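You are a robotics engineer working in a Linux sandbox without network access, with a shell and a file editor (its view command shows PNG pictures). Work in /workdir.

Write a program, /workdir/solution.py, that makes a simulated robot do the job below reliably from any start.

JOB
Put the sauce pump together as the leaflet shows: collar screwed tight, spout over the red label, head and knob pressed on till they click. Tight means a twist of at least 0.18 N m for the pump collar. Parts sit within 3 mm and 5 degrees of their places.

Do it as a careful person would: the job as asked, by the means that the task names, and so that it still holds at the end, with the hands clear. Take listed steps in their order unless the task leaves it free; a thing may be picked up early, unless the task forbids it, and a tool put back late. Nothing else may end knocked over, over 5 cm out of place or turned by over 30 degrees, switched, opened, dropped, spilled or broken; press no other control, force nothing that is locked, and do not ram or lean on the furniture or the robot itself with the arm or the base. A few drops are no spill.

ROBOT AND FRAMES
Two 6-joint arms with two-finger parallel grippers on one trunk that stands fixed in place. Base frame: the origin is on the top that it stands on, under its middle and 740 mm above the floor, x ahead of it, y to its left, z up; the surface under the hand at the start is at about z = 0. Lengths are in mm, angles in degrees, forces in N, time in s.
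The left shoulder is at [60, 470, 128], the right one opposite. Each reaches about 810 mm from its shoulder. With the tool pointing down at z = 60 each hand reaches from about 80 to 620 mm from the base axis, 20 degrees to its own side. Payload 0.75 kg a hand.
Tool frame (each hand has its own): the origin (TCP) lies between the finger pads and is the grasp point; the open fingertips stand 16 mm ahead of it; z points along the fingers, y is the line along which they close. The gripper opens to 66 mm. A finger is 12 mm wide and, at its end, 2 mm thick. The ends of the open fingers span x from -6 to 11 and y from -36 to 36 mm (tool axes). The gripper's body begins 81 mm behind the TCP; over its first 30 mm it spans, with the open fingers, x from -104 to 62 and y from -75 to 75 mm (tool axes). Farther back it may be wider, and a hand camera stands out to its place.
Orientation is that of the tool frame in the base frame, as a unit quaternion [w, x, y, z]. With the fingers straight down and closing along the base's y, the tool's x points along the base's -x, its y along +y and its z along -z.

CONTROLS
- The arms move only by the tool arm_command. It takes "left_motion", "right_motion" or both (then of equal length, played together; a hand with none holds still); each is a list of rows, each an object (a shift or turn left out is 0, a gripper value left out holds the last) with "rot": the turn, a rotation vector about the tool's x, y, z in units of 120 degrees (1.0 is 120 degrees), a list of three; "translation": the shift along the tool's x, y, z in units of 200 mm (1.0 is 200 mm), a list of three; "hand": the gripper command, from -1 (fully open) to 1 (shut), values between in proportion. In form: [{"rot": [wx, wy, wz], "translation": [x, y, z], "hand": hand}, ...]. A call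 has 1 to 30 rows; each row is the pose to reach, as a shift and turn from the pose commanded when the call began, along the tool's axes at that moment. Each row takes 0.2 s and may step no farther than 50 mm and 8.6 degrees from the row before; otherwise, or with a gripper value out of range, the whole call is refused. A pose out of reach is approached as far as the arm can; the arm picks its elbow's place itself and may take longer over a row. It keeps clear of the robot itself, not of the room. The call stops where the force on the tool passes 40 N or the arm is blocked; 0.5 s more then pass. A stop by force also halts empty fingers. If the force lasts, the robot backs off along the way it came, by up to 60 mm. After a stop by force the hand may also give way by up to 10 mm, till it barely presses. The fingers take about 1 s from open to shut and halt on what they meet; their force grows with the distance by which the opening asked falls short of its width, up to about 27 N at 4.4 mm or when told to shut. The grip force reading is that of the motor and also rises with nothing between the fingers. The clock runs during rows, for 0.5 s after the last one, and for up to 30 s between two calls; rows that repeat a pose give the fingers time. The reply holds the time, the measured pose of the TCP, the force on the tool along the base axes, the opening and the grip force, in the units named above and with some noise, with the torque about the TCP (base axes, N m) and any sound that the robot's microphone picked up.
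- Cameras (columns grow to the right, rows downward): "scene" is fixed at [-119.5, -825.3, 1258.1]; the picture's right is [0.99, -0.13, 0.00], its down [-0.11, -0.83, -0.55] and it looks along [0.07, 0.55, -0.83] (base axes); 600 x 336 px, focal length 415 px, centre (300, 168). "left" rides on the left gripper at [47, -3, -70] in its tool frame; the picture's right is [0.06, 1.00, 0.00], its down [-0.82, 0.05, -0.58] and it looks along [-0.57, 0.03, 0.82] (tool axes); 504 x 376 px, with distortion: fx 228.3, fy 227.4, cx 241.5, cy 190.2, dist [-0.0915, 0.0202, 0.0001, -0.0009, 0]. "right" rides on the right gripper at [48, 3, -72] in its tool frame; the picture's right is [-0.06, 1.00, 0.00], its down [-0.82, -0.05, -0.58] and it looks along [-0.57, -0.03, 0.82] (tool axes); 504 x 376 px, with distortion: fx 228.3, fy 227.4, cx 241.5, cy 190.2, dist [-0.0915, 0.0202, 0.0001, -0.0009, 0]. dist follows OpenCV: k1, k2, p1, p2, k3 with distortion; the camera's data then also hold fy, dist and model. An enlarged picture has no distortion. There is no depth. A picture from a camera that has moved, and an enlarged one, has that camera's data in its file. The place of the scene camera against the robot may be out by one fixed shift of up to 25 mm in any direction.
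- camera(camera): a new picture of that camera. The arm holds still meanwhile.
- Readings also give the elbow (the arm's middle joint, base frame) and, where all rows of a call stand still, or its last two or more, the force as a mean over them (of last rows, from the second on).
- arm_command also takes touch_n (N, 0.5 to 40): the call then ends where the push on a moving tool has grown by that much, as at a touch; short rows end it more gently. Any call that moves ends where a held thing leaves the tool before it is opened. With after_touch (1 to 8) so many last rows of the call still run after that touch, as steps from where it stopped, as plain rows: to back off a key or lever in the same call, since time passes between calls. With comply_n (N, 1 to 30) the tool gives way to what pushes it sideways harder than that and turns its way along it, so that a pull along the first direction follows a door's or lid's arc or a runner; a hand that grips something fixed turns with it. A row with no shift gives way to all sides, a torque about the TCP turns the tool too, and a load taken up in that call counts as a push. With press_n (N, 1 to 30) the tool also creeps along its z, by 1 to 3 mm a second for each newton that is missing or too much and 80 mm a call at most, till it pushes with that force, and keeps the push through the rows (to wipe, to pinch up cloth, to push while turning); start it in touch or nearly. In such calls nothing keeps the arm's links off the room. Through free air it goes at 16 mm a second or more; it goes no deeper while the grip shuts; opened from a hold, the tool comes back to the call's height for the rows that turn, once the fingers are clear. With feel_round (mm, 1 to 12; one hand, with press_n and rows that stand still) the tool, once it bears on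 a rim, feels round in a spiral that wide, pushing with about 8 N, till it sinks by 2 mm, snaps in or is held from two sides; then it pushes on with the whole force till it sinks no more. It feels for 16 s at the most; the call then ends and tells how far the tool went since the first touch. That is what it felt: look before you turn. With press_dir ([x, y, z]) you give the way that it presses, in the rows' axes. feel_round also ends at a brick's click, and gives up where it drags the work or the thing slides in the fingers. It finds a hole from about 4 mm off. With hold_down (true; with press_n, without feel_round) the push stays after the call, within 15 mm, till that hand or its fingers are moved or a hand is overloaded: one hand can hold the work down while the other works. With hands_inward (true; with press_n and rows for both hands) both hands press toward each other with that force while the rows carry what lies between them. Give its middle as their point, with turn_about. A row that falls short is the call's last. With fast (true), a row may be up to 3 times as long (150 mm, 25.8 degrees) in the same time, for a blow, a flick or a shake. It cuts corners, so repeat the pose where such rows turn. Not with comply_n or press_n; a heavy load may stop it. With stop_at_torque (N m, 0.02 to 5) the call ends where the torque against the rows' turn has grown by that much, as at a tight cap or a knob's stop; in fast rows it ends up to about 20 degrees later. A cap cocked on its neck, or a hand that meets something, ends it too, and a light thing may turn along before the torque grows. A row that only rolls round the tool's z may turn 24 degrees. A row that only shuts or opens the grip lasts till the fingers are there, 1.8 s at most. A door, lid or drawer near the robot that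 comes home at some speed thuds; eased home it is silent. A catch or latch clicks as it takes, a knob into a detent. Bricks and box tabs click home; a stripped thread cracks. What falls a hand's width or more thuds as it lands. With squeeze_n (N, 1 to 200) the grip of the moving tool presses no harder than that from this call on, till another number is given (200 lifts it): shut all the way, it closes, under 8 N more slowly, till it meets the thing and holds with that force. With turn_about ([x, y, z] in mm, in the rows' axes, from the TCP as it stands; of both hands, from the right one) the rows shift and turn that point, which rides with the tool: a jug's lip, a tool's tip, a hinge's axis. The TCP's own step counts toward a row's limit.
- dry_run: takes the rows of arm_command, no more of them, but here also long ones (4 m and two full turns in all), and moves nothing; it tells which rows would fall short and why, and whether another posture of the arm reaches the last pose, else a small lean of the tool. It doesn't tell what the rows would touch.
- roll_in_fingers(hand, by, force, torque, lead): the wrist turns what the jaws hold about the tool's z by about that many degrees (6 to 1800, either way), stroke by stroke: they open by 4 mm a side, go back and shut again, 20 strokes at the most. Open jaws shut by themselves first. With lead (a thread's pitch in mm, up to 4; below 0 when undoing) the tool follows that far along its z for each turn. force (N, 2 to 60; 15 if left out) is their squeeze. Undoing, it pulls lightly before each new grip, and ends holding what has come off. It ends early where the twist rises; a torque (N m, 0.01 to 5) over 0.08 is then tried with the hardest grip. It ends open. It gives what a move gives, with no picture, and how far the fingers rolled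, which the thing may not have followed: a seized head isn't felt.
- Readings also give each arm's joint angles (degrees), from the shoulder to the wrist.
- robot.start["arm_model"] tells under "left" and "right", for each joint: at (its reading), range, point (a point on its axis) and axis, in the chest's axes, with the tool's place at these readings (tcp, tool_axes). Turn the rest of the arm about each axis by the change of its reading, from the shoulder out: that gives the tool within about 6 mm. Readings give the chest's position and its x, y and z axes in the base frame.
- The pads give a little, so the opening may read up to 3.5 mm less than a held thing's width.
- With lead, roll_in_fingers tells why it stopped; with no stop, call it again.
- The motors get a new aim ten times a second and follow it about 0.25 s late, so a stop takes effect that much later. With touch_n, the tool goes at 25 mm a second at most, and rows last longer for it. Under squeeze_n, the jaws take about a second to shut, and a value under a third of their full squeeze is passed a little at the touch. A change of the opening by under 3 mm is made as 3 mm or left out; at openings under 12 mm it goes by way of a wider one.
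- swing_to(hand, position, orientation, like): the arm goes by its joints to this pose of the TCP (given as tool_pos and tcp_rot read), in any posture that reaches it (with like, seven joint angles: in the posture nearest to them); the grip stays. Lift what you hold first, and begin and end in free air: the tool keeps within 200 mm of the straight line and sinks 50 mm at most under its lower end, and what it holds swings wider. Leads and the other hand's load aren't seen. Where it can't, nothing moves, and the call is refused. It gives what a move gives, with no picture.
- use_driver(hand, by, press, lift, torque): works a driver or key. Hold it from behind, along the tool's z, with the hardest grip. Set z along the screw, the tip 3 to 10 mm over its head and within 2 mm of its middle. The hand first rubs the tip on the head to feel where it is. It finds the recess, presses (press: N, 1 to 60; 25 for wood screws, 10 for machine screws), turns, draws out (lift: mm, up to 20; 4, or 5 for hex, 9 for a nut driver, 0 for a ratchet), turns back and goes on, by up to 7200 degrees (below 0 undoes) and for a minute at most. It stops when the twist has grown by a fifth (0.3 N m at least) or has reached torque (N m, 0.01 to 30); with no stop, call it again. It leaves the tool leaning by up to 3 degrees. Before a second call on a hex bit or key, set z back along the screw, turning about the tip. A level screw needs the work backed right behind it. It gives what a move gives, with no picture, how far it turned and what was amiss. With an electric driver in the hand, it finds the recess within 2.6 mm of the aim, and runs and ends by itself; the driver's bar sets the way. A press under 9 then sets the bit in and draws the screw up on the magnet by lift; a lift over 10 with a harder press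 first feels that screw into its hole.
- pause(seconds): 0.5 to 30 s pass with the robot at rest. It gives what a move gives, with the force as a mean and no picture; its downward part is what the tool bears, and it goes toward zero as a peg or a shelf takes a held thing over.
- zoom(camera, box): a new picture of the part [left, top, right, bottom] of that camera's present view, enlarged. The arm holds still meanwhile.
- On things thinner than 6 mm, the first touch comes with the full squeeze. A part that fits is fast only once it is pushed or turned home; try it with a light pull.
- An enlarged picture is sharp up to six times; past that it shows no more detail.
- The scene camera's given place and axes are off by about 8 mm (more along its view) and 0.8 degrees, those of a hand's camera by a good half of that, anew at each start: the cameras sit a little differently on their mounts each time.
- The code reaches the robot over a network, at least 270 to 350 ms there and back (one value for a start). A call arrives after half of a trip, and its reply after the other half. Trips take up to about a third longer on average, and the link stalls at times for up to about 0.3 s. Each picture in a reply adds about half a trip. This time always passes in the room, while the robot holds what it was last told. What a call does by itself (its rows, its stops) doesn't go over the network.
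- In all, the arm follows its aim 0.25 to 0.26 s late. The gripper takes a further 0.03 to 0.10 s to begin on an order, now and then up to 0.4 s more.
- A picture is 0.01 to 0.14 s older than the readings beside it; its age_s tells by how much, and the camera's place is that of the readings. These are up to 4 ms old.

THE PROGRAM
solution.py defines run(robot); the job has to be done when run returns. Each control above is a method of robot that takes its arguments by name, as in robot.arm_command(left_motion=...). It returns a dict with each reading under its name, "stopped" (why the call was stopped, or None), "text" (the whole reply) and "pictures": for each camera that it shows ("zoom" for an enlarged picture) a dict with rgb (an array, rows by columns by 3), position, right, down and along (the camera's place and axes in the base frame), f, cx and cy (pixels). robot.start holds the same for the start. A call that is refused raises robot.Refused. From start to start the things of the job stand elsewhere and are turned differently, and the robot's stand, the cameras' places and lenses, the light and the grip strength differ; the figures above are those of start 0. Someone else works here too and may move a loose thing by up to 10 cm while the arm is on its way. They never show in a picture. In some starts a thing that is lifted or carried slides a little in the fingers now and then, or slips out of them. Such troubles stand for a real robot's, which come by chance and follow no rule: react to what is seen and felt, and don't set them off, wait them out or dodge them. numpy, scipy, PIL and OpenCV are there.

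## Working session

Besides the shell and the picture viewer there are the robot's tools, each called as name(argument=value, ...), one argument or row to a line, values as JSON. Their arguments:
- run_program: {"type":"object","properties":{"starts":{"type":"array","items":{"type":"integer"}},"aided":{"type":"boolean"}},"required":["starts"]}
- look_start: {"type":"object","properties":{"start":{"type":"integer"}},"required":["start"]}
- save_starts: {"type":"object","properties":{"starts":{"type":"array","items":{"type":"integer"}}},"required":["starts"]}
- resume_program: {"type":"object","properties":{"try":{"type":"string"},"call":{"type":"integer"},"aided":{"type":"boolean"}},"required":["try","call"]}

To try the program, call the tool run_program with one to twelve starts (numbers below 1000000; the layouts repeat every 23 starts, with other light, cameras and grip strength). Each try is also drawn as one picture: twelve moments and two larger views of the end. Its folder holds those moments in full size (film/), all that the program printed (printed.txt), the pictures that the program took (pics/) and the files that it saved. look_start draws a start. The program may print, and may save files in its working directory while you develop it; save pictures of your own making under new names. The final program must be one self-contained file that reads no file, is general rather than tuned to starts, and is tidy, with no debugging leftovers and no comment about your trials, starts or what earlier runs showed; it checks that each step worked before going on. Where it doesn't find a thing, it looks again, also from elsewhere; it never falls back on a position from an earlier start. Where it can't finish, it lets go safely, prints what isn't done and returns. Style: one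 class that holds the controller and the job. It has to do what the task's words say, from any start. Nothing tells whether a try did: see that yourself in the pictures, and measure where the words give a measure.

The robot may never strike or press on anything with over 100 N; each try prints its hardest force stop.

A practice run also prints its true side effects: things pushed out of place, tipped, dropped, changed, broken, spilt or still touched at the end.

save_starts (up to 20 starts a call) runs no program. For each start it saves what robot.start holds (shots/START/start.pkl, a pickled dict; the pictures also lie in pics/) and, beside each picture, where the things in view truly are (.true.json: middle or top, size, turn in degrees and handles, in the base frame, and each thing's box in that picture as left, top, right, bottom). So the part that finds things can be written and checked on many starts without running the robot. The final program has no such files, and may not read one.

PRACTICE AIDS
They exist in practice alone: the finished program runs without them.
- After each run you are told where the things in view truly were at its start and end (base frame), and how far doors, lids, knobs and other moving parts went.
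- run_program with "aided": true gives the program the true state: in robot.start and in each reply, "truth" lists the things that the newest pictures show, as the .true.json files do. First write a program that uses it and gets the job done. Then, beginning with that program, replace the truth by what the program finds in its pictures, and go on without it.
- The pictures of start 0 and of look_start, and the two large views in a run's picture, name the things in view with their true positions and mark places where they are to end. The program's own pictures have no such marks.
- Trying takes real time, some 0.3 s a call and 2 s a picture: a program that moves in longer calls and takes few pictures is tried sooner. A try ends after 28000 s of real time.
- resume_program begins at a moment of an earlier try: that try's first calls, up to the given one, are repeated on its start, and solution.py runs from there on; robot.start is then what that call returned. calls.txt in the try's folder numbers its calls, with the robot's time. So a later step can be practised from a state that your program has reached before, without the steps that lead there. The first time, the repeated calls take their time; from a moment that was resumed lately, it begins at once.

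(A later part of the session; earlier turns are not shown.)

```bash
cd /workdir && ls && ls runs | tail -15 && wc -l src/*.py solution.py
```

```text
dev
pics
runs
shots
solution.py
src
start0
tmp
tools_mont.py
044_start233
045_start233
046_start233
047_start233
049_start233
050_start236
050_start240
050_start241
050_start243
050_start244
050_start245
050_start246
050_start247
050_start248
050_start249
    86 src/a_geometry.py
   213 src/b_shapes.py
   100 src/c_parts.py
   305 src/d_vision.py
   142 src/e_arm.py
   288 src/m_motion.py
   456 src/n_looking.py
   173 src/o_planning.py
   278 src/p_handling.py
   158 src/q_job.py
  2269 solution.py
  4468 total
```

```bash
cd /workdir && cat src/q_job.py src/p_handling.py
```

```text
    # ------------------------------------------------------------ the job

    def inspect(self, name):
        """Sees whether a part, which may have slid or tipped since, is on its mate; tells how far above its seat."""
        def best_of(guesses):
            return max((self.examine(hand, name, T, spread_in(T, [0.7, 0.7, 2.5], [0.5, 0.5, 2], T),
                                     spread_in(T, [3, 3, 6], 5, T)) for T in guesses), key=lambda fit: fit.score)

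        thing = PARTS[name]
        beneath = 'crock' if name == 'lid' else 'lid'
        hand = self.look_closely(name, beneath, axes=3, leans=(0, 20, 40))
        self.see_pump(hand, beneath)
        left_at = self.places[name]
        fall = max(0, left_at[2, 3] - thing.loose)
        fit = best_of(shift(-drop * Z) @ left_at for drop in np.linspace(fall, 0, int(fall / 7 + 1.5)))
        if fit.score < SURE and name in CLICKING:
            fit = best_of(left_at @ turn(apply(turn(Z * way), tilt * X))
                          for tilt in (18, 36) for way in range(0, 360, 45))
        off = fit.pose[:3, 3] - self.seat(name)[:3, 3]
        print('inspect', name, off.round(1), round(angle_between(Z, fit.pose[:3, 2]), 1), file=LOG)
        if fit.score < SURE:
            raise trouble(f'the {name} is not to be seen on the {thing.mate}', name if self.failures else None)
        if norm(off[:2]) > 5 or angle_between(Z, fit.pose[:3, 2]) > 10 or name == 'lid' and off[2] > 2.5:
            self.mounted.remove(name)
            self.places[name] = fit.pose
            raise trouble(f'the {name} does not sit on the {thing.mate}')
        self.places[name] = shift(Z * off[2]) @ self.seat(name) @ turn(Z * self.spin_of(fit.pose))
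        return off[2]

    def look_down_bore(self, name):
        """Makes sure that a part is in the cylinder: it shows there, or else nowhere else."""
        mouth = self.seat('cylinder')[:3, 3] + Z * PARTS['cylinder'].face[0]
        for variety in (0, 1):
            hand = self.stand_off(mouth, 130, lambda hand, T: 1 + variety * self.rng.uniform(), [-20])
            self.places[name] = self.seat(name)
            if hand:
                self.see_pump(hand, 'cylinder')
                fit = self.examine(hand, name, self.places[name], spread_of([0.5, 0.5, 2], 0), ignoring=['lid'])
                if fit.score > GLIMPSE[name]:
                    return
        self.forget(name)
        self.find([name], 4)
        if name in self.places:
            raise trouble(f'the {name} has fallen beside the cylinder')
        self.mount(name, self.seat(name))

    def finish(self, name):
        """Brings a part that is on its mate home, and makes sure of it."""
        if name in INSIDE:
            return self.look_down_bore(name)
        high = self.inspect(name)
        if name == 'collar':
            self.screw()
            high = self.inspect(name)
        elif high > 1.5 and name != 'lid' or name in CLICKING and name not in self.clicked:
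            self.press(name)
            high = self.inspect(name)
        if high > (3 if self.failures else 2.2):
            raise trouble(f'the {name} is not home')
        if name in CLICKING and name not in self.clicked and self.failures < 2:
            raise trouble(f'the {name} has not clicked')
        self.places[name][2, 3] = PARTS[name].seat
        if name in CLICKING:
            self.point_spout()

    def fit_in(self):
        """Does what is left to do for the part whose turn it is."""
        name = self.step
        if name not in self.mounted:
            hand = self.holder()
            if hand and (self.arms[hand].held != name or self.failures in (3, 5)):
                hand = self.set_down(hand)
            if not hand and name not in self.places:
                self.find([name], 10)
                if name not in self.places:
                    self.dropped.add(name)
                    raise trouble(f'the {name} is nowhere to be seen')
            self.put(hand or self.fetch(name))
        self.finish(name)

    def holder(self):
        return next((hand for hand, arm in self.arms.items() if arm.held), None)

    def forget(self, name):
        """Gives up the place of a part, so that it is looked for again."""
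        self.last_seen[name] = self.places.pop(name)[:3, 3]
        if name in self.mounted:
            self.mounted.remove(name)

    def mount(self, name, T):
        """Notes that a part has been let go at T, over its mate."""
        self.places[name] = shift(Z * (T[2, 3] - PARTS[name].seat)) @ self.seat(name) @ turn(Z * self.spin_of(T))
        self.mounted.append(name)

    def lose_hold(self, hand):
        """Notes where a part that has slipped out of the fingers may be."""
        arm = self.arms[hand]
        name, T, arm.held = arm.held, self.tool(hand) @ arm.hold, None
        self.dropped.add(name)
        self.last_seen[name] = T[:3, 3]
        if norm((T - self.seat(name))[:2, 3]) < 6:
            self.mount(name, shift(Z * (PARTS[name].entry - T[2, 3])) @ T)
        self.set_gap(hand, OPENING)

    def recover(self):
        """Brings the hands clear and what is known up to date after a step has gone wrong."""
        for hand, arm in self.arms.items():
            self.set_gap(hand, 0 if arm.held else min(arm.gap + 10, OPENING))
            if arm.held and arm.gap < 4:
                self.lose_hold(hand)
            if self.room(hand, arm.q, self.obstacles(), load=self.load(hand)) < 10:
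                self.glide(hand, shift(30 * Z) @ self.tool(hand) if arm.held else self.tool(hand) @ shift(-40 * Z))
        lost = getattr(self.trouble, 'lost', None)
        if lost in STEPS and lost in self.places:
            self.forget(lost)
        if lost:
            self.find_bases_again()
        self.trouble = None

    def attempt(self, action, step=None):
        """Tries an action some times, setting right in between what has gone wrong. Tells whether it worked."""
        self.step = step
        for self.failures in range(8):
            try:
                if self.trouble:
                    self.recover()
                action()
                self.stage(step or action.__name__)
                return True
            except (RuntimeError, ValueError, LookupError, cv2.error, self.robot.Refused) as error:
                self.trouble = error
                print('TROUBLE', error, '' if hasattr(error, 'lost') else __import__('traceback').format_exc()[-900:], file=LOG)
                self.stage('trouble')
        print(f'Given up: {self.trouble}.')
        return False

    def survey(self):
        views = self.calibrate()
        self.find_bases_again()
        self.find_label(views)
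        self.find(STEPS)
        self.find_bases_again()
        self.clutter = SPOTS[self.overview()[1] > 0.42]

    def clear_away(self):
        if self.holder():
            self.set_down(self.holder())
        for hand in HANDS:
            self.rest(hand)

    def run(self):
        to_do = list(STEPS)
        if self.attempt(self.survey):
            while to_do and self.attempt(self.fit_in, to_do[0]):
                del to_do[0]
        self.attempt(self.clear_away)
        print('Not done: ' + ', '.join(to_do) if to_do else 'The pump is put together.')

    # ------------------------------------------------------------ handling

    def see(self, hand, name, doubt):
        """Sees anew where a loose part is, thought to be about so far from its known place."""
        fit = self.examine_loose(hand, name, self.places[name], doubt)
        if fit.belief < SURE:
            raise trouble(f'the {name} is not where it was', name)
        self.places[name] = fit.pose

    def move_pump(self, step, about):
        for name in ('crock', *self.mounted):
            self.places[name] = nudged(self.places[name], step, about)

    def see_pump(self, hand, name):
        """Sees anew where a part of the pump is; the rest moves with it."""
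        T = self.places[name]
        top = shift(apply(T, Z * PARTS[name].hull[:, 2].max()))
        fit = self.examine(hand, name, T, spread_in(top, [2.5, 2.5, 0.7], [0.4, 0.4, 1.5], T))
        if fit.score < SURE:
            raise trouble(f'the {name} is not where it was', 'crock')
        step = gap_between(top, fit.pose @ inv(T) @ top)
        self.move_pump(step * [1, 1, 0, 0, 0, name in ('crock', 'lid')], top[:3, 3])

    def see_hold(self, hand):
        """Sees how the part lies in the fingers; tells how far its foot was from where it was thought."""
        arm, tool = self.arms[hand], self.tool(hand)
        if arm.gap < 4:
            raise trouble(f'the {arm.held} has slipped out')
        T = tool @ arm.hold
        turns = np.array([1, 2, 1.5]) * (arm.held != 'ball')
        fit = self.examine(hand, arm.held, T, spread_in(tool @ shift(PAD), [1, 0.4, 0.7], turns, T),
                           spread_in(tool @ shift(PAD), [4, 1, 4], 3 * turns, T))
        before = arm.hold
        if fit.score > 0.25:
            arm.hold = inv(self.tool(hand)) @ fit.pose
        return norm((arm.hold - before)[:3, 3])

    def hover(self, name, grip):
        """Takes the open hand to over a part and looks at it. Tells whether the grip is still good."""
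        self.places[name] = grip.part
        self.go(grip.hand, grip.part @ grip.pose @ shift(-HOVER * Z))
        self.set_gap(grip.hand, OPENING)
        self.see(grip.hand, name, 4)
        T = self.places[name] @ grip.pose
        return (norm(gap_between(grip.part @ grip.pose, T)) < 2.5
                or self.ease_of_taking(grip.hand, name, T, grip.gap, grip.width) > 0.5 * grip.taking)

    def take(self, name, grip):
        """Picks up a part over which the hand hovers."""
        hand, arm = grip.hand, self.arms[grip.hand]
        self.slide(hand, self.places[name] @ grip.pose @ shift(-25 * Z))
        self.see(hand, name, 1.5)
        self.set_gap(hand, grip.gap)
        T = self.places[name] @ grip.pose
        self.steer(hand, T @ shift(-25 * Z), 2)
        if not self.glide(hand, T, 5) or norm(gap_between(self.tool(hand), T)[:3]) > 8:
            self.slide(hand, T @ shift(-HOVER * Z))
            raise trouble(f'something is in the way to the {name}', name)
        self.steer(hand, T, 1.5 if grip.gap > grip.width + 10 else 2.5)
        print('at grip', gap_between(self.tool(hand), T), file=LOG)
        self.set_gap(hand, 0)
        print('gap', arm.gap, grip.width, self.reply[hand + '_gripper_force'], file=LOG)
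        if not -4 < arm.gap - grip.width < 2:
            self.back_off(hand, grip.gap)
            raise trouble(f'the fingers missed the {name}')
        arm.held, arm.hold = name, inv(self.tool(hand)) @ self.places.pop(name)
        arm.hold = shift(-Y * apply(arm.hold @ grip.pose, PAD)[1]) @ arm.hold
        self.slide(hand, shift(HOVER * Z) @ self.tool(hand))
        self.see_hold(hand)

    def set_down(self, hand):
        """Sets the held part down on a clear spot."""
        arm = self.arms[hand]
        name = arm.held
        worth, T = self.resting_place(hand, name, arm.hold, round(arm.gap) + 2, self.clear_spots(name))
        if worth <= 0:
            raise trouble(f'there is no place to set the {name} down')
        print('set down', name, T[:3, 3], T[2, 2], worth, file=LOG)
        self.go(hand, shift(HOVER * Z) @ T @ inv(arm.hold))
        self.see_hold(hand)
        there = T @ inv(arm.hold)
        self.slide(hand, shift(8 * Z) @ there, 5)
        self.steer(hand, shift(8 * Z) @ there, 1.5)
        self.glide(hand, shift(-2 * Z) @ there, 2, touching=True)
        self.places[name], arm.held = T, None
        self.slide(hand, self.tool(hand), touching=True)
        self.back_off(hand, arm.gap + 12)

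    def neighbour(self, name):
        """The loose part that lies so near another that it may be in the way; if there is none, that other."""
        hull = apply(self.places[name], PARTS[name].hull)
        gaps = {loose: distances(hull, [(PARTS[loose].shape, self.places[loose])], 60).min() * self.whim()
                for loose in STEPS if loose in self.places and loose not in (name, *self.mounted)}
        return min((loose for loose in gaps if gaps[loose] < 35), key=gaps.get, default=name)

    def fetch(self, wanted):
        """Picks a part up with the hand that is to put it in, and tells that hand.

        A part that lies badly for that, or else a neighbour that is in the way, is first set down elsewhere."""
        for _ in range(7):
            name, direct = wanted, self.choose_grip(wanted)
            grip = direct or self.choose_grip_to_shift(name)
            if not grip and self.failures:
                name = self.neighbour(wanted)
                grip = self.choose_grip_to_shift(name)
            if not grip:
                raise trouble(f'no hand can take the {wanted} where it lies', wanted)
            print('grip', name, grip.hand, grip.kind[:3], grip.gap, round(grip.worth, 2), '' if direct else 'SHIFT', file=LOG)
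            if self.hover(name, grip):
                self.take(name, grip)
                if direct:
                    return grip.hand
                self.set_down(grip.hand)
        raise trouble(f'no grip on the {wanted} holds good')

    def offer(self, hand):
        """Brings the held part to just over its mate; tells the tool's pose with the part seated."""
        arm = self.arms[hand]
        name, thing = arm.held, PARTS[arm.held]
        rise = thing.entry - thing.seat
        spin = max(self.spins(name), key=lambda spin: self.ease_of_putting(hand, name, arm.hold, spin, arm.gap))

        def over(height):
            return shift(Z * height) @ self.seat(name) @ turn(Z * spin) @ inv(arm.hold)

        clear = max(rise, self.places[thing.mate][2, 3] + PARTS[thing.mate].hull[:, 2].max() - thing.seat) + 20
        self.go(hand, self.outlook(hand, thing.mate, over(clear)))
        self.see_hold(hand)
        self.see_pump(hand, thing.mate)
        self.go(hand, over(clear))
        self.see_hold(hand)
        for _ in range(3):
            self.slide(hand, over(rise + 7))
            self.steer(hand, over(rise + 7))
            if self.see_hold(hand) < 1.2:
                break
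        self.slide(hand, over(rise + 3), 2)
        self.steer(hand, over(rise + 3), 1.2)
        return over(0)

    def put(self, hand):
        """Puts the held part on its mate and lets go. One that sticks part way is left there, never pulled."""
        arm = self.arms[hand]
        name, thing = arm.held, PARTS[arm.held]
        T = self.offer(hand)
        rise, end = thing.entry - thing.seat, thing.loose - thing.seat
        lowest = self.depth_of_putting(name, T, round(arm.gap)) if thing.mate == 'cylinder' or name in SINKING else end
        lever = norm(apply(inv(arm.hold), PAD)[:2])
        bottom = lowest - thing.push * (lowest == end) / (1 + lever / 25)

        def stands():
            return (self.tool(hand) @ arm.hold)[2, 3] - thing.seat

        height = max(rise + 3, bottom + 1)
        while height > bottom:
            height = max(bottom, height - (6 if rise - height < 24 or height < lowest + 20 else 15))
            there = shift(Z * height) @ T
            self.glide(hand, there, 3, touching=True)
            for _ in range(3):
                if stands() > 3 + max(height, lowest):
                    self.settle(hand, there, touching=True)
            self.note2(hand, there, f'h{height:.0f}')
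            if stands() > 7 + max(height, lowest):
                break
        self.see_hold(hand)
        if stands() > max(thing.safe - thing.seat, (lowest + 3) * (name in INSIDE)):
            self.slide(hand, shift(Z * (rise + 25)) @ T, 5, touching=True)
            raise trouble(f'the {name} would not go in')
        self.mount(name, self.tool(hand) @ arm.hold)
        arm.held = None
        self.slide(hand, self.tool(hand), touching=True)
        self.back_off(hand, arm.gap + (8 if name == 'ball' else 12))

    def spin_of(self, T):
        """How far an upright part at T is turned from the crock."""
        return wrap(heading(T[:3, 0]) - heading(self.places['crock'][:3, 0]))

    def press(self, name):
        """Presses a part straight down with the fingertips, harder and harder, till it clicks or sinks no more."""
        height, gap = PARTS[name].face
        top = apply(self.places[name], Z * height)
        options = [(self.ease_at_pump(hand, T, gap) * (1 - abs(lean) / 60) * self.whim(), hand, T)
                   for lean in LEANS[:5] for hand in HANDS for facing in range(0, 360, 30)
                   for T in [tool_pose(top, facing, lean) @ shift([-3.7 - 5 * np.sign(lean), 0, -16])]]
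        worth, hand, T = max(options, key=lambda option: option[0])
        if worth <= 0:
            raise trouble(f'no hand reaches the {name}')
        self.go(hand, shift(35 * Z) @ T)
        self.set_gap(hand, OPENING)
        self.see_pump(hand, name)
        aim = T = shift(apply(self.places[name], Z * height) - top) @ T
        home = T[2, 3] + PARTS[name].seat - self.places[name][2, 3]
        self.set_gap(hand, gap)
        self.slide(hand, shift(6 * Z) @ T, 5)
        self.steer(hand, shift(6 * Z) @ T, 1.2)
        self.clicked.discard(name)
        trim, heights = np.zeros(6), [np.inf] * 6
        while name not in self.clicked:
            lag, high = gap_between(aim, self.tool(hand)), self.tool(hand)[2, 3] - home
            at_stop = heights[-6] - high < 2.5 and high < 3.5 - 2 * self.failures and name not in CLICKING
            if at_stop or high < -4 or lag[2] > 45:
                break
            heights.append(high)
            trim = np.clip(trim - 0.6 * lag * [1, 1, 0, 1, 1, 0], -8, 8)
            aim = shift(-3 * Z) @ aim
            moved = self.glide(hand, nudged(aim, trim), 3, touching=True)
            self.note2(hand, aim, f'press {aim[2, 3] - home:.0f}')
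            if not moved:
                break
        self.places[name][2, 3] = PARTS[name].seat + max(0, self.tool(hand)[2, 3] - home)
        self.slide(hand, shift(30 * Z) @ T, 5, touching=True)

    def twist(self, hand, start, grip, angles, enough, **options):
        """Turns the held collar through these angles till it resists enough; tells whether it did.

        The hand presses on it meanwhile, so that the crock does not turn along."""
        most = 0
        for last, angle, limit in zip([0, *angles], angles, np.broadcast_to(enough, len(angles))):
            T = start @ shift(Z * (angle * PITCH / 360 - 12)) @ turn(Z * angle) @ grip
            free = self.swivel(hand, start[:3, 3], T, angle - last, 3, touching=True, **options)
            most = max(most, self.reply[hand + '_wrist_torque'][2])
            self.note2(hand, T, f'a{angle:.0f}')
            if not free or most > limit:
                return True
        return False

    def screw(self):
        """Screws the collar down, stroke by stroke, till it is seated, and then in small steps till it is tight."""
        hand, grip, stroke = self.plan_stroke('collar', 16 * Z, [0], OPENING, -360)
        print('screw', hand, stroke, angle_between(-Z, grip[:3, 2]), file=LOG)
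        self.go(hand, shift(35 * Z) @ self.places['collar'] @ grip)
        self.set_gap(hand, OPENING)
        self.see_pump(hand, 'collar')
        start, seated = self.places['collar'], False
        self.slide(hand, start @ grip, 5)
        for _ in range(int(-1500 / stroke) + 6):
            self.steer(hand, start @ grip, 1.2)
            self.set_gap(hand, 0)
            if seated:
                angles = np.arange(-3, max(stroke, -60) - 1, -3)
                if self.twist(hand, start, grip, angles, TIGHT + angles / 300):
                    return self.back_off(hand, OPENING)
                seated = False
            else:
                angles = np.linspace(0, stroke, int(-stroke / 80) + 2)[1:]
                seated = self.twist(hand, start, grip, angles, 0.28, stop_at_torque=0.2)
            self.set_gap(hand, OPENING)
            angle = (heading(self.tool(hand)[:3, 1]) - heading((start @ grip)[:3, 1]) - 20) % -360 + 20
            start[2, 3] = max(start[2, 3] + angle * PITCH / 360, PARTS['collar'].seat)
            self.swivel(hand, start[:3, 3], start @ grip, -angle)
        self.back_off(hand, OPENING)
        raise trouble('the collar does not come tight')

    def point_spout(self):
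        """Turns the head by its spout till that points over the label."""
        for _ in range(6):
            hand = self.look_closely('head', 'lid', leans=(-20, 0))
            self.see_pump(hand, 'lid')
            T = self.places['head']
            fit = self.examine(hand, 'head', T, spread_in(T, 0.7, [0.4, 0.4, 4], T))
            if fit.score < SURE:
                raise trouble('the head is not where it was')
            start = self.places['head'] = shift([*fit.pose[:2, 3], T[2, 3]]) @ turn(Z * heading(fit.pose[:3, 0]))
            angle = -self.spin_of(start)
            print('spout off', angle, file=LOG)
            if abs(angle) < 2:
                return
            hand, grip, stroke = self.plan_stroke('head', apply(SPOUT.frame, 35 * Z), [90, -90], 30, angle)
            self.go(hand, shift(40 * Z) @ start @ grip)
            self.set_gap(hand, 30)
            self.slide(hand, start @ grip, 5)
            self.set_gap(hand, 0)
            self.places['head'] = start @ turn(Z * stroke)
            self.swivel(hand, start[:3, 3], self.places['head'] @ grip, stroke)
            self.steer(hand, self.places['head'] @ grip)
            self.back_off(hand, 30)
        raise trouble('the spout would not stay over the label')
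```

```bash
cd /workdir && cat dev/build.py && python3 dev/build.py final && python3 dev/lint.py; wc -l solution.py; head -60 solution.py
```

```text
import glob,sys,re
def source(): return ''.join(open(f).read() for f in sorted(glob.glob('/workdir/src/*.py')))
def final():
    keep=[l for l in source().splitlines() if not re.search(r'file=LOG|# dev$|self\.(note|note2|stage)\(',l)]
    return '\n'.join(keep)+'\n\n\ndef run(robot):\n    PumpJob(robot).run()\n'
if __name__=='__main__':
    if sys.argv[1:]==['final']: s=final()
    else:
        s=source()
        for f in sys.argv[1:]: s+='\n'+open(f).read()
    compile(s,'solution.py','exec'); open('/workdir/solution.py','w').write(s); print(len(s.splitlines()),'lines')
2173 lines
undefined []
class PumpJob
attrs never read ['lost']
>> 2146 print(f'Given up: {self.trouble}.')
>> 2169 print('Not done: ' + ', '.join(to_do) if to_do else 'The pump is put together.')
2173 solution.py
"""Puts the sauce pump together as its leaflet shows.

Every part is known by its shape. It is found by fitting that shape's edges to the pictures,
picked up, measured again in the fingers, and steered to its seat by the hand's camera.
Lengths are in mm and angles in degrees; a pose is a 4 x 4 matrix in the base frame.
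"""
import functools
import itertools
import re
from types import SimpleNamespace

import cv2
import numpy as np
from numpy.linalg import inv, norm
from scipy.optimize import least_squares
from scipy.spatial import ConvexHull
from scipy.spatial.distance import cdist
from scipy.spatial.transform import Rotation

# ---------------------------------------------------------------- poses

X, Y, Z = np.eye(3)


def unit(v):
    return np.asarray(v, float) / max(norm(v), 1e-9)


def wrap(angle):
    return (angle + 180) % 360 - 180


def heading(v):
    return np.degrees(np.arctan2(v[1], v[0]))


def angle_between(a, b):
    return np.degrees(np.arctan2(norm(np.cross(a, b)), np.dot(a, b)))


def turn(rotvec):
    """The pose that turns by a rotation vector."""
    T = np.eye(4)
    T[:3, :3] = cv2.Rodrigues(np.radians(np.asarray(rotvec, float)))[0]
    return T


def shift(v):
    T = np.eye(4)
    T[:3, 3] = v
    return T


def rotvec_of(T):
    return Rotation.from_matrix(T[:3, :3]).as_rotvec(degrees=True)


def apply(T, points):
    return np.asarray(points, float) @ T[:3, :3].T + T[:3, 3]
```

```bash
cd /workdir && cp solution.py tmp/sol_051_final.py
```

```text
(no output)
```

run_program(
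  starts=[250,251,252,253,254,255,256,257,258,259],
)

```text
start 250: the program ran to its end; ended at 1956 s after 898 calls; force stops 0; side effects: none; picture: runs/051_start250/film.png
truly, at the start (base frame, mm): sauce crock middle [231.0, 35.0, 60.0], turned 25.0 degrees; crock lid middle [-83.0, -153.0, 23.0], turned 47.0 degrees; pump cylinder middle [116.0, 220.0, 64.0], turned 130.0 degrees; valve ball middle [372.0, 190.0, 16.0], turned 140.0 degrees; pump spring middle [161.0, 171.0, 31.0], turned 1.0 degrees; pump piston middle [471.0, 373.0, 10.0], turned -35.0 degrees; portion ring middle [303.0, 218.0, 15.0], turned 45.0 degrees; pump collar middle [-48.0, -340.0, 18.0], turned 112.0 degrees; spout head middle [342.0, 267.0, 18.0], turned 5.0 degrees; pump knob middle [77.0, 72.0, 9.0], turned -82.0 degrees; blue peg board middle [346.0, 262.0, 27.0], turned 45.0 degrees; glass cloth middle [468.0, 524.0, 24.0], its own corners [[444.0, 428.0, 13.0], [384.0, 549.0, 1.0], [477.0, 543.0, 58.0], [620.0, 490.0, 2.0]], 25% lying open
truly, at the end (base frame, mm): sauce crock middle [209.0, -53.0, 60.0], turned 23.0 degrees; crock lid middle [209.0, -53.0, 127.0], turned 23.0 degrees; pump cylinder middle [209.0, -53.0, 87.0], turned 25.0 degrees; valve ball middle [209.0, -53.0, 42.0], turned 103.0 degrees; pump spring middle [210.0, -53.0, 90.0], turned 167.0 degrees; pump piston middle [209.0, -53.0, 158.0], turned 71.0 degrees; portion ring middle [209.0, -53.0, 162.0], turned 68.0 degrees; pump collar middle [209.0, -53.0, 142.0], turned 65.0 degrees; spout head middle [221.0, -81.0, 208.0], turned 23.0 degrees; pump knob middle [209.0, -53.0, 228.0], turned -11.0 degrees; glass cloth middle [468.0, 524.0, 24.0], its own corners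 [[444.0, 428.0, 13.0], [384.0, 549.0, 1.0], [477.0, 543.0, 58.0], [620.0, 490.0, 2.0]], 25% lying open; blue peg board middle [346.0, 262.0, 27.0], turned 45.0 degrees
The pump is put together.

start 251: the program ran to its end; ended at 1470 s after 695 calls; force stops 0; side effects: none; picture: runs/051_start251/film.png
truly, at the start (base frame, mm): sauce crock middle [179.0, 6.0, 60.0], turned 46.0 degrees; crock lid middle [-151.0, -176.0, 23.0], turned 48.0 degrees; pump cylinder middle [90.0, 350.0, 64.0], turned 65.0 degrees; valve ball middle [298.0, 90.0, 23.0], turned 47.0 degrees; pump spring middle [181.0, -146.0, 31.0], turned 131.0 degrees; pump piston middle [73.0, 249.0, 43.0], turned -105.0 degrees; portion ring middle [245.0, 139.0, 15.0], turned 47.0 degrees; pump collar middle [23.0, -209.0, 19.0], turned 68.0 degrees; spout head middle [321.0, 194.0, 18.0], turned 45.0 degrees; pump knob middle [-90.0, -336.0, 17.0], turned -141.0 degrees; blue peg board middle [287.0, 184.0, 27.0], turned 47.0 degrees; glass cloth middle [397.0, 453.0, 24.0], its own corners [[373.0, 357.0, 13.0], [314.0, 478.0, 1.0], [406.0, 472.0, 58.0], [549.0, 420.0, 2.0]], 25% lying open
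truly, at the end (base frame, mm): sauce crock middle [180.0, 4.0, 60.0], turned 44.0 degrees; crock lid middle [180.0, 5.0, 127.0], turned 44.0 degrees; pump cylinder middle [180.0, 5.0, 87.0], turned -160.0 degrees; valve ball middle [180.0, 5.0, 42.0], turned -54.0 degrees; portion ring middle [180.0, 5.0, 162.0], turned -42.0 degrees; pump collar middle [180.0, 5.0, 142.0], turned 152.0 degrees; spout head middle [201.0, -17.0, 208.0], turned 44.0 degrees; pump knob middle [181.0, 6.0, 228.0], turned 70.0 degrees; glass cloth middle [397.0, 453.0, 24.0], its own corners [[373.0, 357.0, 13.0], [314.0, 478.0, 1.0], [406.0, 472.0, 58.0], [549.0, 420.0, 2.0]], 25% lying open; blue peg board middle [286.0, 185.0, 27.0], turned 47.0 degrees
The pump is put together.

start 252: the program ran to its end; ended at 1727 s after 828 calls; force stops 0; side effects: none; picture: runs/051_start252/film.png
truly, at the start (base frame, mm): sauce crock middle [100.0, -66.0, 60.0], turned 44.0 degrees; crock lid middle [-223.0, -258.0, 23.0], turned 45.0 degrees; pump cylinder middle [250.0, 265.0, 64.0], turned 95.0 degrees; pump spring middle [299.0, -19.0, 31.0], turned 64.0 degrees; pump piston middle [61.0, 297.0, 43.0], turned -48.0 degrees; portion ring middle [178.0, 59.0, 15.0], turned -132.0 degrees; spout head middle [247.0, 134.0, 18.0], turned 147.0 degrees; pump knob middle [-210.0, -498.0, 9.0], turned 153.0 degrees; blue peg board middle [205.0, 120.0, 27.0], turned 45.0 degrees; glass cloth middle [326.0, 383.0, 24.0], its own corners [[303.0, 286.0, 13.0], [243.0, 407.0, 1.0], [336.0, 401.0, 58.0], [478.0, 349.0, 2.0]], 25% lying open
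truly, at the end (base frame, mm): sauce crock middle [100.0, -66.0, 60.0], turned 44.0 degrees; crock lid middle [100.0, -66.0, 127.0], turned 44.0 degrees; pump cylinder middle [100.0, -66.0, 87.0], turned -173.0 degrees; valve ball middle [100.0, -66.0, 42.0], turned -17.0 degrees; pump piston middle [100.0, -66.0, 158.0], turned 100.0 degrees; portion ring middle [100.0, -65.0, 162.0], turned -133.0 degrees; pump collar middle [100.0, -66.0, 142.0], turned 13.0 degrees; spout head middle [121.0, -88.0, 208.0], turned 44.0 degrees; pump knob middle [100.0, -66.0, 228.0], turned -117.0 degrees; glass cloth middle [326.0, 383.0, 24.0], its own corners [[303.0, 286.0, 13.0], [243.0, 407.0, 1.0], [336.0, 401.0, 58.0], [478.0, 349.0, 2.0]], 25% lying open
The pump is put together.

start 253: the program ran to its end; ended at 1814 s after 865 calls; force stops 0; side effects: none; picture: runs/051_start253/film.png
truly, at the start (base frame, mm): sauce crock middle [115.0, -111.0, 60.0], turned -146.0 degrees; crock lid middle [-242.0, -268.0, 23.0], turned 54.0 degrees; pump cylinder middle [64.0, 287.0, 64.0], turned -42.0 degrees; valve ball middle [240.0, 59.0, 16.0], turned 145.0 degrees; pump spring middle [44.0, 86.0, 12.0], turned 130.0 degrees; pump piston middle [-49.0, -65.0, 43.0], turned -88.0 degrees; portion ring middle [182.0, 74.0, 15.0], turned 129.0 degrees; pump collar middle [-192.0, -436.0, 19.0], turned 31.0 degrees; spout head middle [266.0, 127.0, 28.0], turned 45.0 degrees; pump knob middle [-68.0, -168.0, 9.0], turned -164.0 degrees; glass cloth middle [326.0, 383.0, 24.0], its own corners [[303.0, 286.0, 13.0], [243.0, 407.0, 1.0], [336.0, 401.0, 58.0], [478.0, 349.0, 2.0]], 25% lying open; blue peg board middle [205.0, 120.0, 27.0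], turned 45.0 degrees
truly, at the end (base frame, mm): sauce crock middle [115.0, -111.0, 60.0], turned -147.0 degrees; crock lid middle [115.0, -111.0, 127.0], turned 33.0 degrees; pump cylinder middle [115.0, -111.0, 87.0], turned 75.0 degrees; valve ball middle [115.0, -111.0, 42.0], turned 146.0 degrees; pump spring middle [115.0, -111.0, 90.0], turned -76.0 degrees; pump piston middle [115.0, -111.0, 158.0], turned -7.0 degrees; portion ring middle [114.0, -110.0, 162.0], turned -151.0 degrees; pump collar middle [115.0, -111.0, 142.0], turned 71.0 degrees; spout head middle [99.0, -85.0, 208.0], turned -148.0 degrees; pump knob middle [115.0, -111.0, 228.0], turned -86.0 degrees; glass cloth middle [326.0, 383.0, 24.0], its own corners [[303.0, 286.0, 13.0], [243.0, 407.0, 1.0], [336.0, 401.0, 58.0], [478.0, 349.0, 2.0]], 25% lying open
The pump is put together.

start 254: the program ran to its end; ended at 1896 s after 773 calls; force stops 0; side effects: none; picture: runs/051_start254/film.png
truly, at the start (base frame, mm): sauce crock middle [191.0, -6.0, 60.0], turned 45.0 degrees; crock lid middle [-142.0, -234.0, 23.0], turned 122.0 degrees; pump cylinder middle [408.0, 328.0, 64.0], turned 47.0 degrees; valve ball middle [315.0, 114.0, 16.0], turned -8.0 degrees; pump spring middle [154.0, 281.0, 31.0], turned 1.0 degrees; pump piston middle [122.0, 111.0, 43.0], turned -141.0 degrees; portion ring middle [232.0, 147.0, 15.0], turned 45.0 degrees; pump collar middle [-2.0, -332.0, 13.0], turned 169.0 degrees; spout head middle [313.0, 206.0, 18.0], turned 161.0 degrees; pump knob middle [-11.0, -137.0, 9.0], turned 49.0 degrees; glass cloth middle [397.0, 453.0, 24.0], its own corners [[373.0, 357.0, 13.0], [314.0, 478.0, 1.0], [406.0, 472.0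, 58.0], [549.0, 420.0, 2.0]], 25% lying open; blue peg board middle [276.0, 191.0, 27.0], turned 45.0 degrees
truly, at the end (base frame, mm): sauce crock middle [191.0, -6.0, 60.0], turned 45.0 degrees; crock lid middle [191.0, -7.0, 127.0], turned 45.0 degrees; pump cylinder middle [191.0, -7.0, 87.0], turned -149.0 degrees; valve ball middle [191.0, -7.0, 42.0], turned -81.0 degrees; pump spring middle [191.0, -7.0, 90.0], turned 120.0 degrees; pump piston middle [191.0, -7.0, 158.0], turned -38.0 degrees; portion ring middle [191.0, -8.0, 162.0], turned 30.0 degrees; pump collar middle [191.0, -7.0, 142.0], turned 115.0 degrees; spout head middle [213.0, -29.0, 208.0], turned 45.0 degrees; pump knob middle [191.0, -8.0, 228.0], turned 48.0 degrees; glass cloth middle [397.0, 453.0, 24.0], its own corners [[373.0, 357.0, 13.0], [314.0, 478.0, 1.0], [406.0, 472.0, 58.0], [549.0, 420.0, 2.0]], 25% lying open; blue peg board middle [276.0, 190.0, 27.0], turned 45.0 degrees
The pump is put together.

start 255: the program ran to its end; ended at 1562 s after 725 calls; force stops 0; side effects: none; picture: runs/051_start255/film.png
truly, at the start (base frame, mm): sauce crock middle [179.0, -17.0, 60.0], turned 67.0 degrees; crock lid middle [-107.0, -191.0, 23.0], turned 40.0 degrees; pump cylinder middle [166.0, 172.0, 72.0], turned 157.0 degrees; valve ball middle [299.0, 117.0, 16.0], turned -1.0 degrees; pump spring middle [26.0, 258.0, 31.0], turned -117.0 degrees; pump piston middle [175.0, 371.0, 43.0], turned 51.0 degrees; portion ring middle [232.0, 147.0, 15.0], turned 45.0 degrees; pump collar middle [-173.0, -410.0, 13.0], turned 113.0 degrees; spout head middle [297.0, 188.0, 23.0], turned -118.0 degrees; pump knob middle [243.0, -140.0, 9.0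], turned 170.0 degrees; glass cloth middle [397.0, 453.0, 24.0], its own corners [[373.0, 357.0, 13.0], [314.0, 478.0, 1.0], [406.0, 472.0, 58.0], [549.0, 420.0, 2.0]], 25% lying open; blue peg board middle [276.0, 191.0, 27.0], turned 45.0 degrees
truly, at the end (base frame, mm): sauce crock middle [179.0, -15.0, 60.0], turned 66.0 degrees; crock lid middle [179.0, -14.0, 127.0], turned 66.0 degrees; pump cylinder middle [179.0, -15.0, 87.0], turned -114.0 degrees; valve ball middle [179.0, -15.0, 42.0], turned -28.0 degrees; pump piston middle [179.0, -15.0, 158.0], turned -128.0 degrees; portion ring middle [179.0, -15.0, 162.0], turned -89.0 degrees; pump collar middle [179.0, -14.0, 142.0], turned 126.0 degrees; spout head middle [206.0, -28.0, 208.0], turned 65.0 degrees; pump knob middle [179.0, -15.0, 228.0], turned 21.0 degrees; glass cloth middle [397.0, 453.0, 24.0], its own corners [[373.0, 357.0, 13.0], [314.0, 478.0, 1.0], [406.0, 472.0, 58.0], [549.0, 420.0, 2.0]], 25% lying open; blue peg board middle [276.0, 191.0, 27.0], turned 45.0 degrees
The pump is put together.

start 256: the program ran to its end; ended at 1565 s after 763 calls; force stops 0; side effects: none; picture: runs/051_start256/film.png
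truly, at the start (base frame, mm): sauce crock middle [88.0, -110.0, 60.0], turned 50.0 degrees; crock lid middle [-206.0, -235.0, 23.0], turned 43.0 degrees; pump cylinder middle [320.0, -52.0, 64.0], turned -15.0 degrees; valve ball middle [212.0, 25.0, 23.0], turned 45.0 degrees; pump spring middle [46.0, 70.0, 31.0], turned 8.0 degrees; pump piston middle [189.0, 347.0, 43.0], turned -176.0 degrees; portion ring middle [235.0, 63.0, 15.0], turned -108.0 degrees; pump collar middle [-78.0, -319.0, 21.0], turned 109.0 degrees; spout head middle [266.0, 127.0, 28.0], turned 45.0 degrees; blue peg board middle [205.0, 120.0, 27.0], turned 45.0 degrees; glass cloth middle [326.0, 383.0, 24.0], its own corners [[303.0, 286.0, 13.0], [243.0, 407.0, 1.0], [336.0, 401.0, 58.0], [478.0, 349.0, 2.0]], 25% lying open
truly, at the end (base frame, mm): sauce crock middle [88.0, -110.0, 60.0], turned 50.0 degrees; crock lid middle [88.0, -110.0, 127.0], turned 50.0 degrees; valve ball middle [88.0, -110.0, 42.0], turned 144.0 degrees; pump spring middle [87.0, -110.0, 90.0], turned 66.0 degrees; pump piston middle [88.0, -110.0, 158.0], turned 57.0 degrees; portion ring middle [87.0, -110.0, 162.0], turned 4.0 degrees; pump collar middle [88.0, -110.0, 142.0], turned 178.0 degrees; spout head middle [112.0, -129.0, 208.0], turned 51.0 degrees; pump knob middle [88.0, -110.0, 228.0], turned -59.0 degrees; glass cloth middle [326.0, 383.0, 24.0], its own corners [[303.0, 286.0, 13.0], [243.0, 407.0, 1.0], [336.0, 401.0, 58.0], [478.0, 349.0, 2.0]], 25% lying open
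The pump is put together.

start 257: the program ran to its end; ended at 1476 s after 684 calls; force stops 0; side effects: none; picture: runs/051_start257/film.png
truly, at the start (base frame, mm): sauce crock middle [188.0, 54.0, 60.0], turned 57.0 degrees; crock lid middle [-138.0, -178.0, 23.0], turned 30.0 degrees; pump cylinder middle [139.0, 305.0, 64.0], turned -82.0 degrees; valve ball middle [284.0, 182.0, 16.0], turned 111.0 degrees; pump spring middle [179.0, 412.0, 31.0], turned 25.0 degrees; pump piston middle [245.0, -74.0, 43.0], turned -143.0 degrees; portion ring middle [358.0, 148.0, 15.0], turned 90.0 degrees; pump collar middle [129.0, -90.0, 13.0], turned -59.0 degrees; spout head middle [259.0, 215.0, 18.0], turned 38.0 degrees; pump knob middle [-94.0, -344.0, 14.0], turned -96.0 degrees; glass cloth middle [432.0, 489.0, 24.0], its own corners [[409.0, 392.0, 13.0], [349.0, 513.0, 1.0], [442.0, 507.0, 58.0], [584.0, 455.0, 2.0]], 25% lying open; blue peg board middle [311.0, 226.0, 27.0], turned 45.0 degrees
truly, at the end (base frame, mm): sauce crock middle [188.0, 53.0, 60.0], turned 57.0 degrees; crock lid middle [188.0, 52.0, 127.0], turned -123.0 degrees; pump cylinder middle [187.0, 52.0, 87.0], turned 29.0 degrees; valve ball middle [187.0, 52.0, 42.0], turned -151.0 degrees; pump spring middle [187.0, 52.0, 90.0], turned -32.0 degrees; portion ring middle [188.0, 52.0, 162.0], turned 12.0 degrees; pump collar middle [188.0, 52.0, 142.0], turned -162.0 degrees; spout head middle [213.0, 36.0, 208.0], turned 57.0 degrees; pump knob middle [187.0, 52.0, 228.0], turned 97.0 degrees; glass cloth middle [432.0, 489.0, 24.0], its own corners [[409.0, 392.0, 13.0], [349.0, 513.0, 1.0], [442.0, 507.0, 58.0], [584.0, 455.0, 2.0]], 25%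 lying open; blue peg board middle [311.0, 226.0, 27.0], turned 45.0 degrees
The pump is put together.

start 258: the program ran to its end; ended at 1474 s after 714 calls; force stops 0; side effects: none; picture: runs/051_start258/film.png
truly, at the start (base frame, mm): sauce crock middle [188.0, -9.0, 60.0], turned 61.0 degrees; crock lid middle [-173.0, -214.0, 23.0], turned 62.0 degrees; pump cylinder middle [91.0, 51.0, 64.0], turned -133.0 degrees; valve ball middle [332.0, 125.0, 16.0], turned -96.0 degrees; pump spring middle [40.0, 80.0, 31.0], turned -16.0 degrees; pump piston middle [127.0, 105.0, 10.0], turned -55.0 degrees; portion ring middle [232.0, 147.0, 15.0], turned 45.0 degrees; pump collar middle [120.0, -136.0, 13.0], turned 21.0 degrees; spout head middle [297.0, 222.0, 18.0], turned -96.0 degrees; pump knob middle [-103.0, -373.0, 14.0], turned -150.0 degrees; glass cloth middle [397.0, 453.0, 24.0], its own corners [[373.0, 357.0, 13.0], [314.0, 478.0, 1.0], [406.0, 472.0, 58.0], [549.0, 420.0, 2.0]], 25% lying open; blue peg board middle [276.0, 191.0, 27.0], turned 45.0 degrees
truly, at the end (base frame, mm): sauce crock middle [189.0, -10.0, 60.0], turned 60.0 degrees; crock lid middle [189.0, -10.0, 127.0], turned 60.0 degrees; pump cylinder middle [189.0, -10.0, 87.0], turned -7.0 degrees; valve ball middle [189.0, -10.0, 42.0], turned -173.0 degrees; pump spring middle [189.0, -10.0, 90.0], turned -120.0 degrees; pump piston middle [189.0, -10.0, 158.0], turned 92.0 degrees; portion ring middle [189.0, -10.0, 162.0], turned -60.0 degrees; pump collar middle [189.0, -10.0, 142.0], turned -138.0 degrees; spout head middle [215.0, -25.0, 208.0], turned 60.0 degrees; pump knob middle [189.0, -10.0, 228.0], turned -38.0 degrees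; glass cloth middle [397.0, 453.0, 24.0], its own corners [[373.0, 357.0, 13.0], [314.0, 478.0, 1.0], [406.0, 472.0, 58.0], [549.0, 420.0, 2.0]], 25% lying open; blue peg board middle [276.0, 191.0, 27.0], turned 45.0 degrees
The pump is put together.

start 259: the program ran to its end; ended at 1575 s after 690 calls; force stops 0; side effects: none; picture: runs/051_start259/film.png
truly, at the start (base frame, mm): sauce crock middle [150.0, 52.0, 60.0], turned 41.0 degrees; crock lid middle [-129.0, -205.0, 23.0], turned 53.0 degrees; pump cylinder middle [117.0, 360.0, 64.0], turned -116.0 degrees; valve ball middle [330.0, 155.0, 16.0], turned 140.0 degrees; pump spring middle [340.0, 46.0, 31.0], turned -175.0 degrees; pump piston middle [387.0, 284.0, 51.0], turned 111.0 degrees; portion ring middle [267.0, 182.0, 15.0], turned 45.0 degrees; pump collar middle [223.0, -51.0, 13.0], turned -101.0 degrees; spout head middle [372.0, 233.0, 28.0], turned 45.0 degrees; pump knob middle [-103.0, -340.0, 17.0], turned -35.0 degrees; blue peg board middle [311.0, 226.0, 27.0], turned 45.0 degrees; glass cloth middle [432.0, 489.0, 24.0], its own corners [[409.0, 392.0, 13.0], [349.0, 513.0, 1.0], [442.0, 507.0, 58.0], [584.0, 455.0, 2.0]], 25% lying open
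truly, at the end (base frame, mm): sauce crock middle [151.0, 51.0, 60.0], turned 41.0 degrees; crock lid middle [151.0, 51.0, 127.0], turned -140.0 degrees; pump cylinder middle [151.0, 51.0, 87.0], turned -3.0 degrees; valve ball middle [151.0, 51.0, 42.0], turned 152.0 degrees; pump piston middle [151.0, 51.0, 158.0], turned 30.0 degrees; portion ring middle [151.0, 51.0, 162.0], turned -34.0 degrees; pump collar middle [151.0, 51.0, 142.0], turned -103.0 degrees; spout head middle [171.0, 28.0, 208.0], turned 41.0 degrees; pump knob middle [151.0, 51.0, 228.0], turned 35.0 degrees; glass cloth middle [432.0, 489.0, 24.0], its own corners [[409.0, 392.0, 13.0], [349.0, 513.0, 1.0], [442.0, 507.0, 58.0], [584.0, 455.0, 2.0]], 25% lying open; blue peg board middle [310.0, 226.0, 27.0], turned 45.0 degrees
The pump is put together.
```

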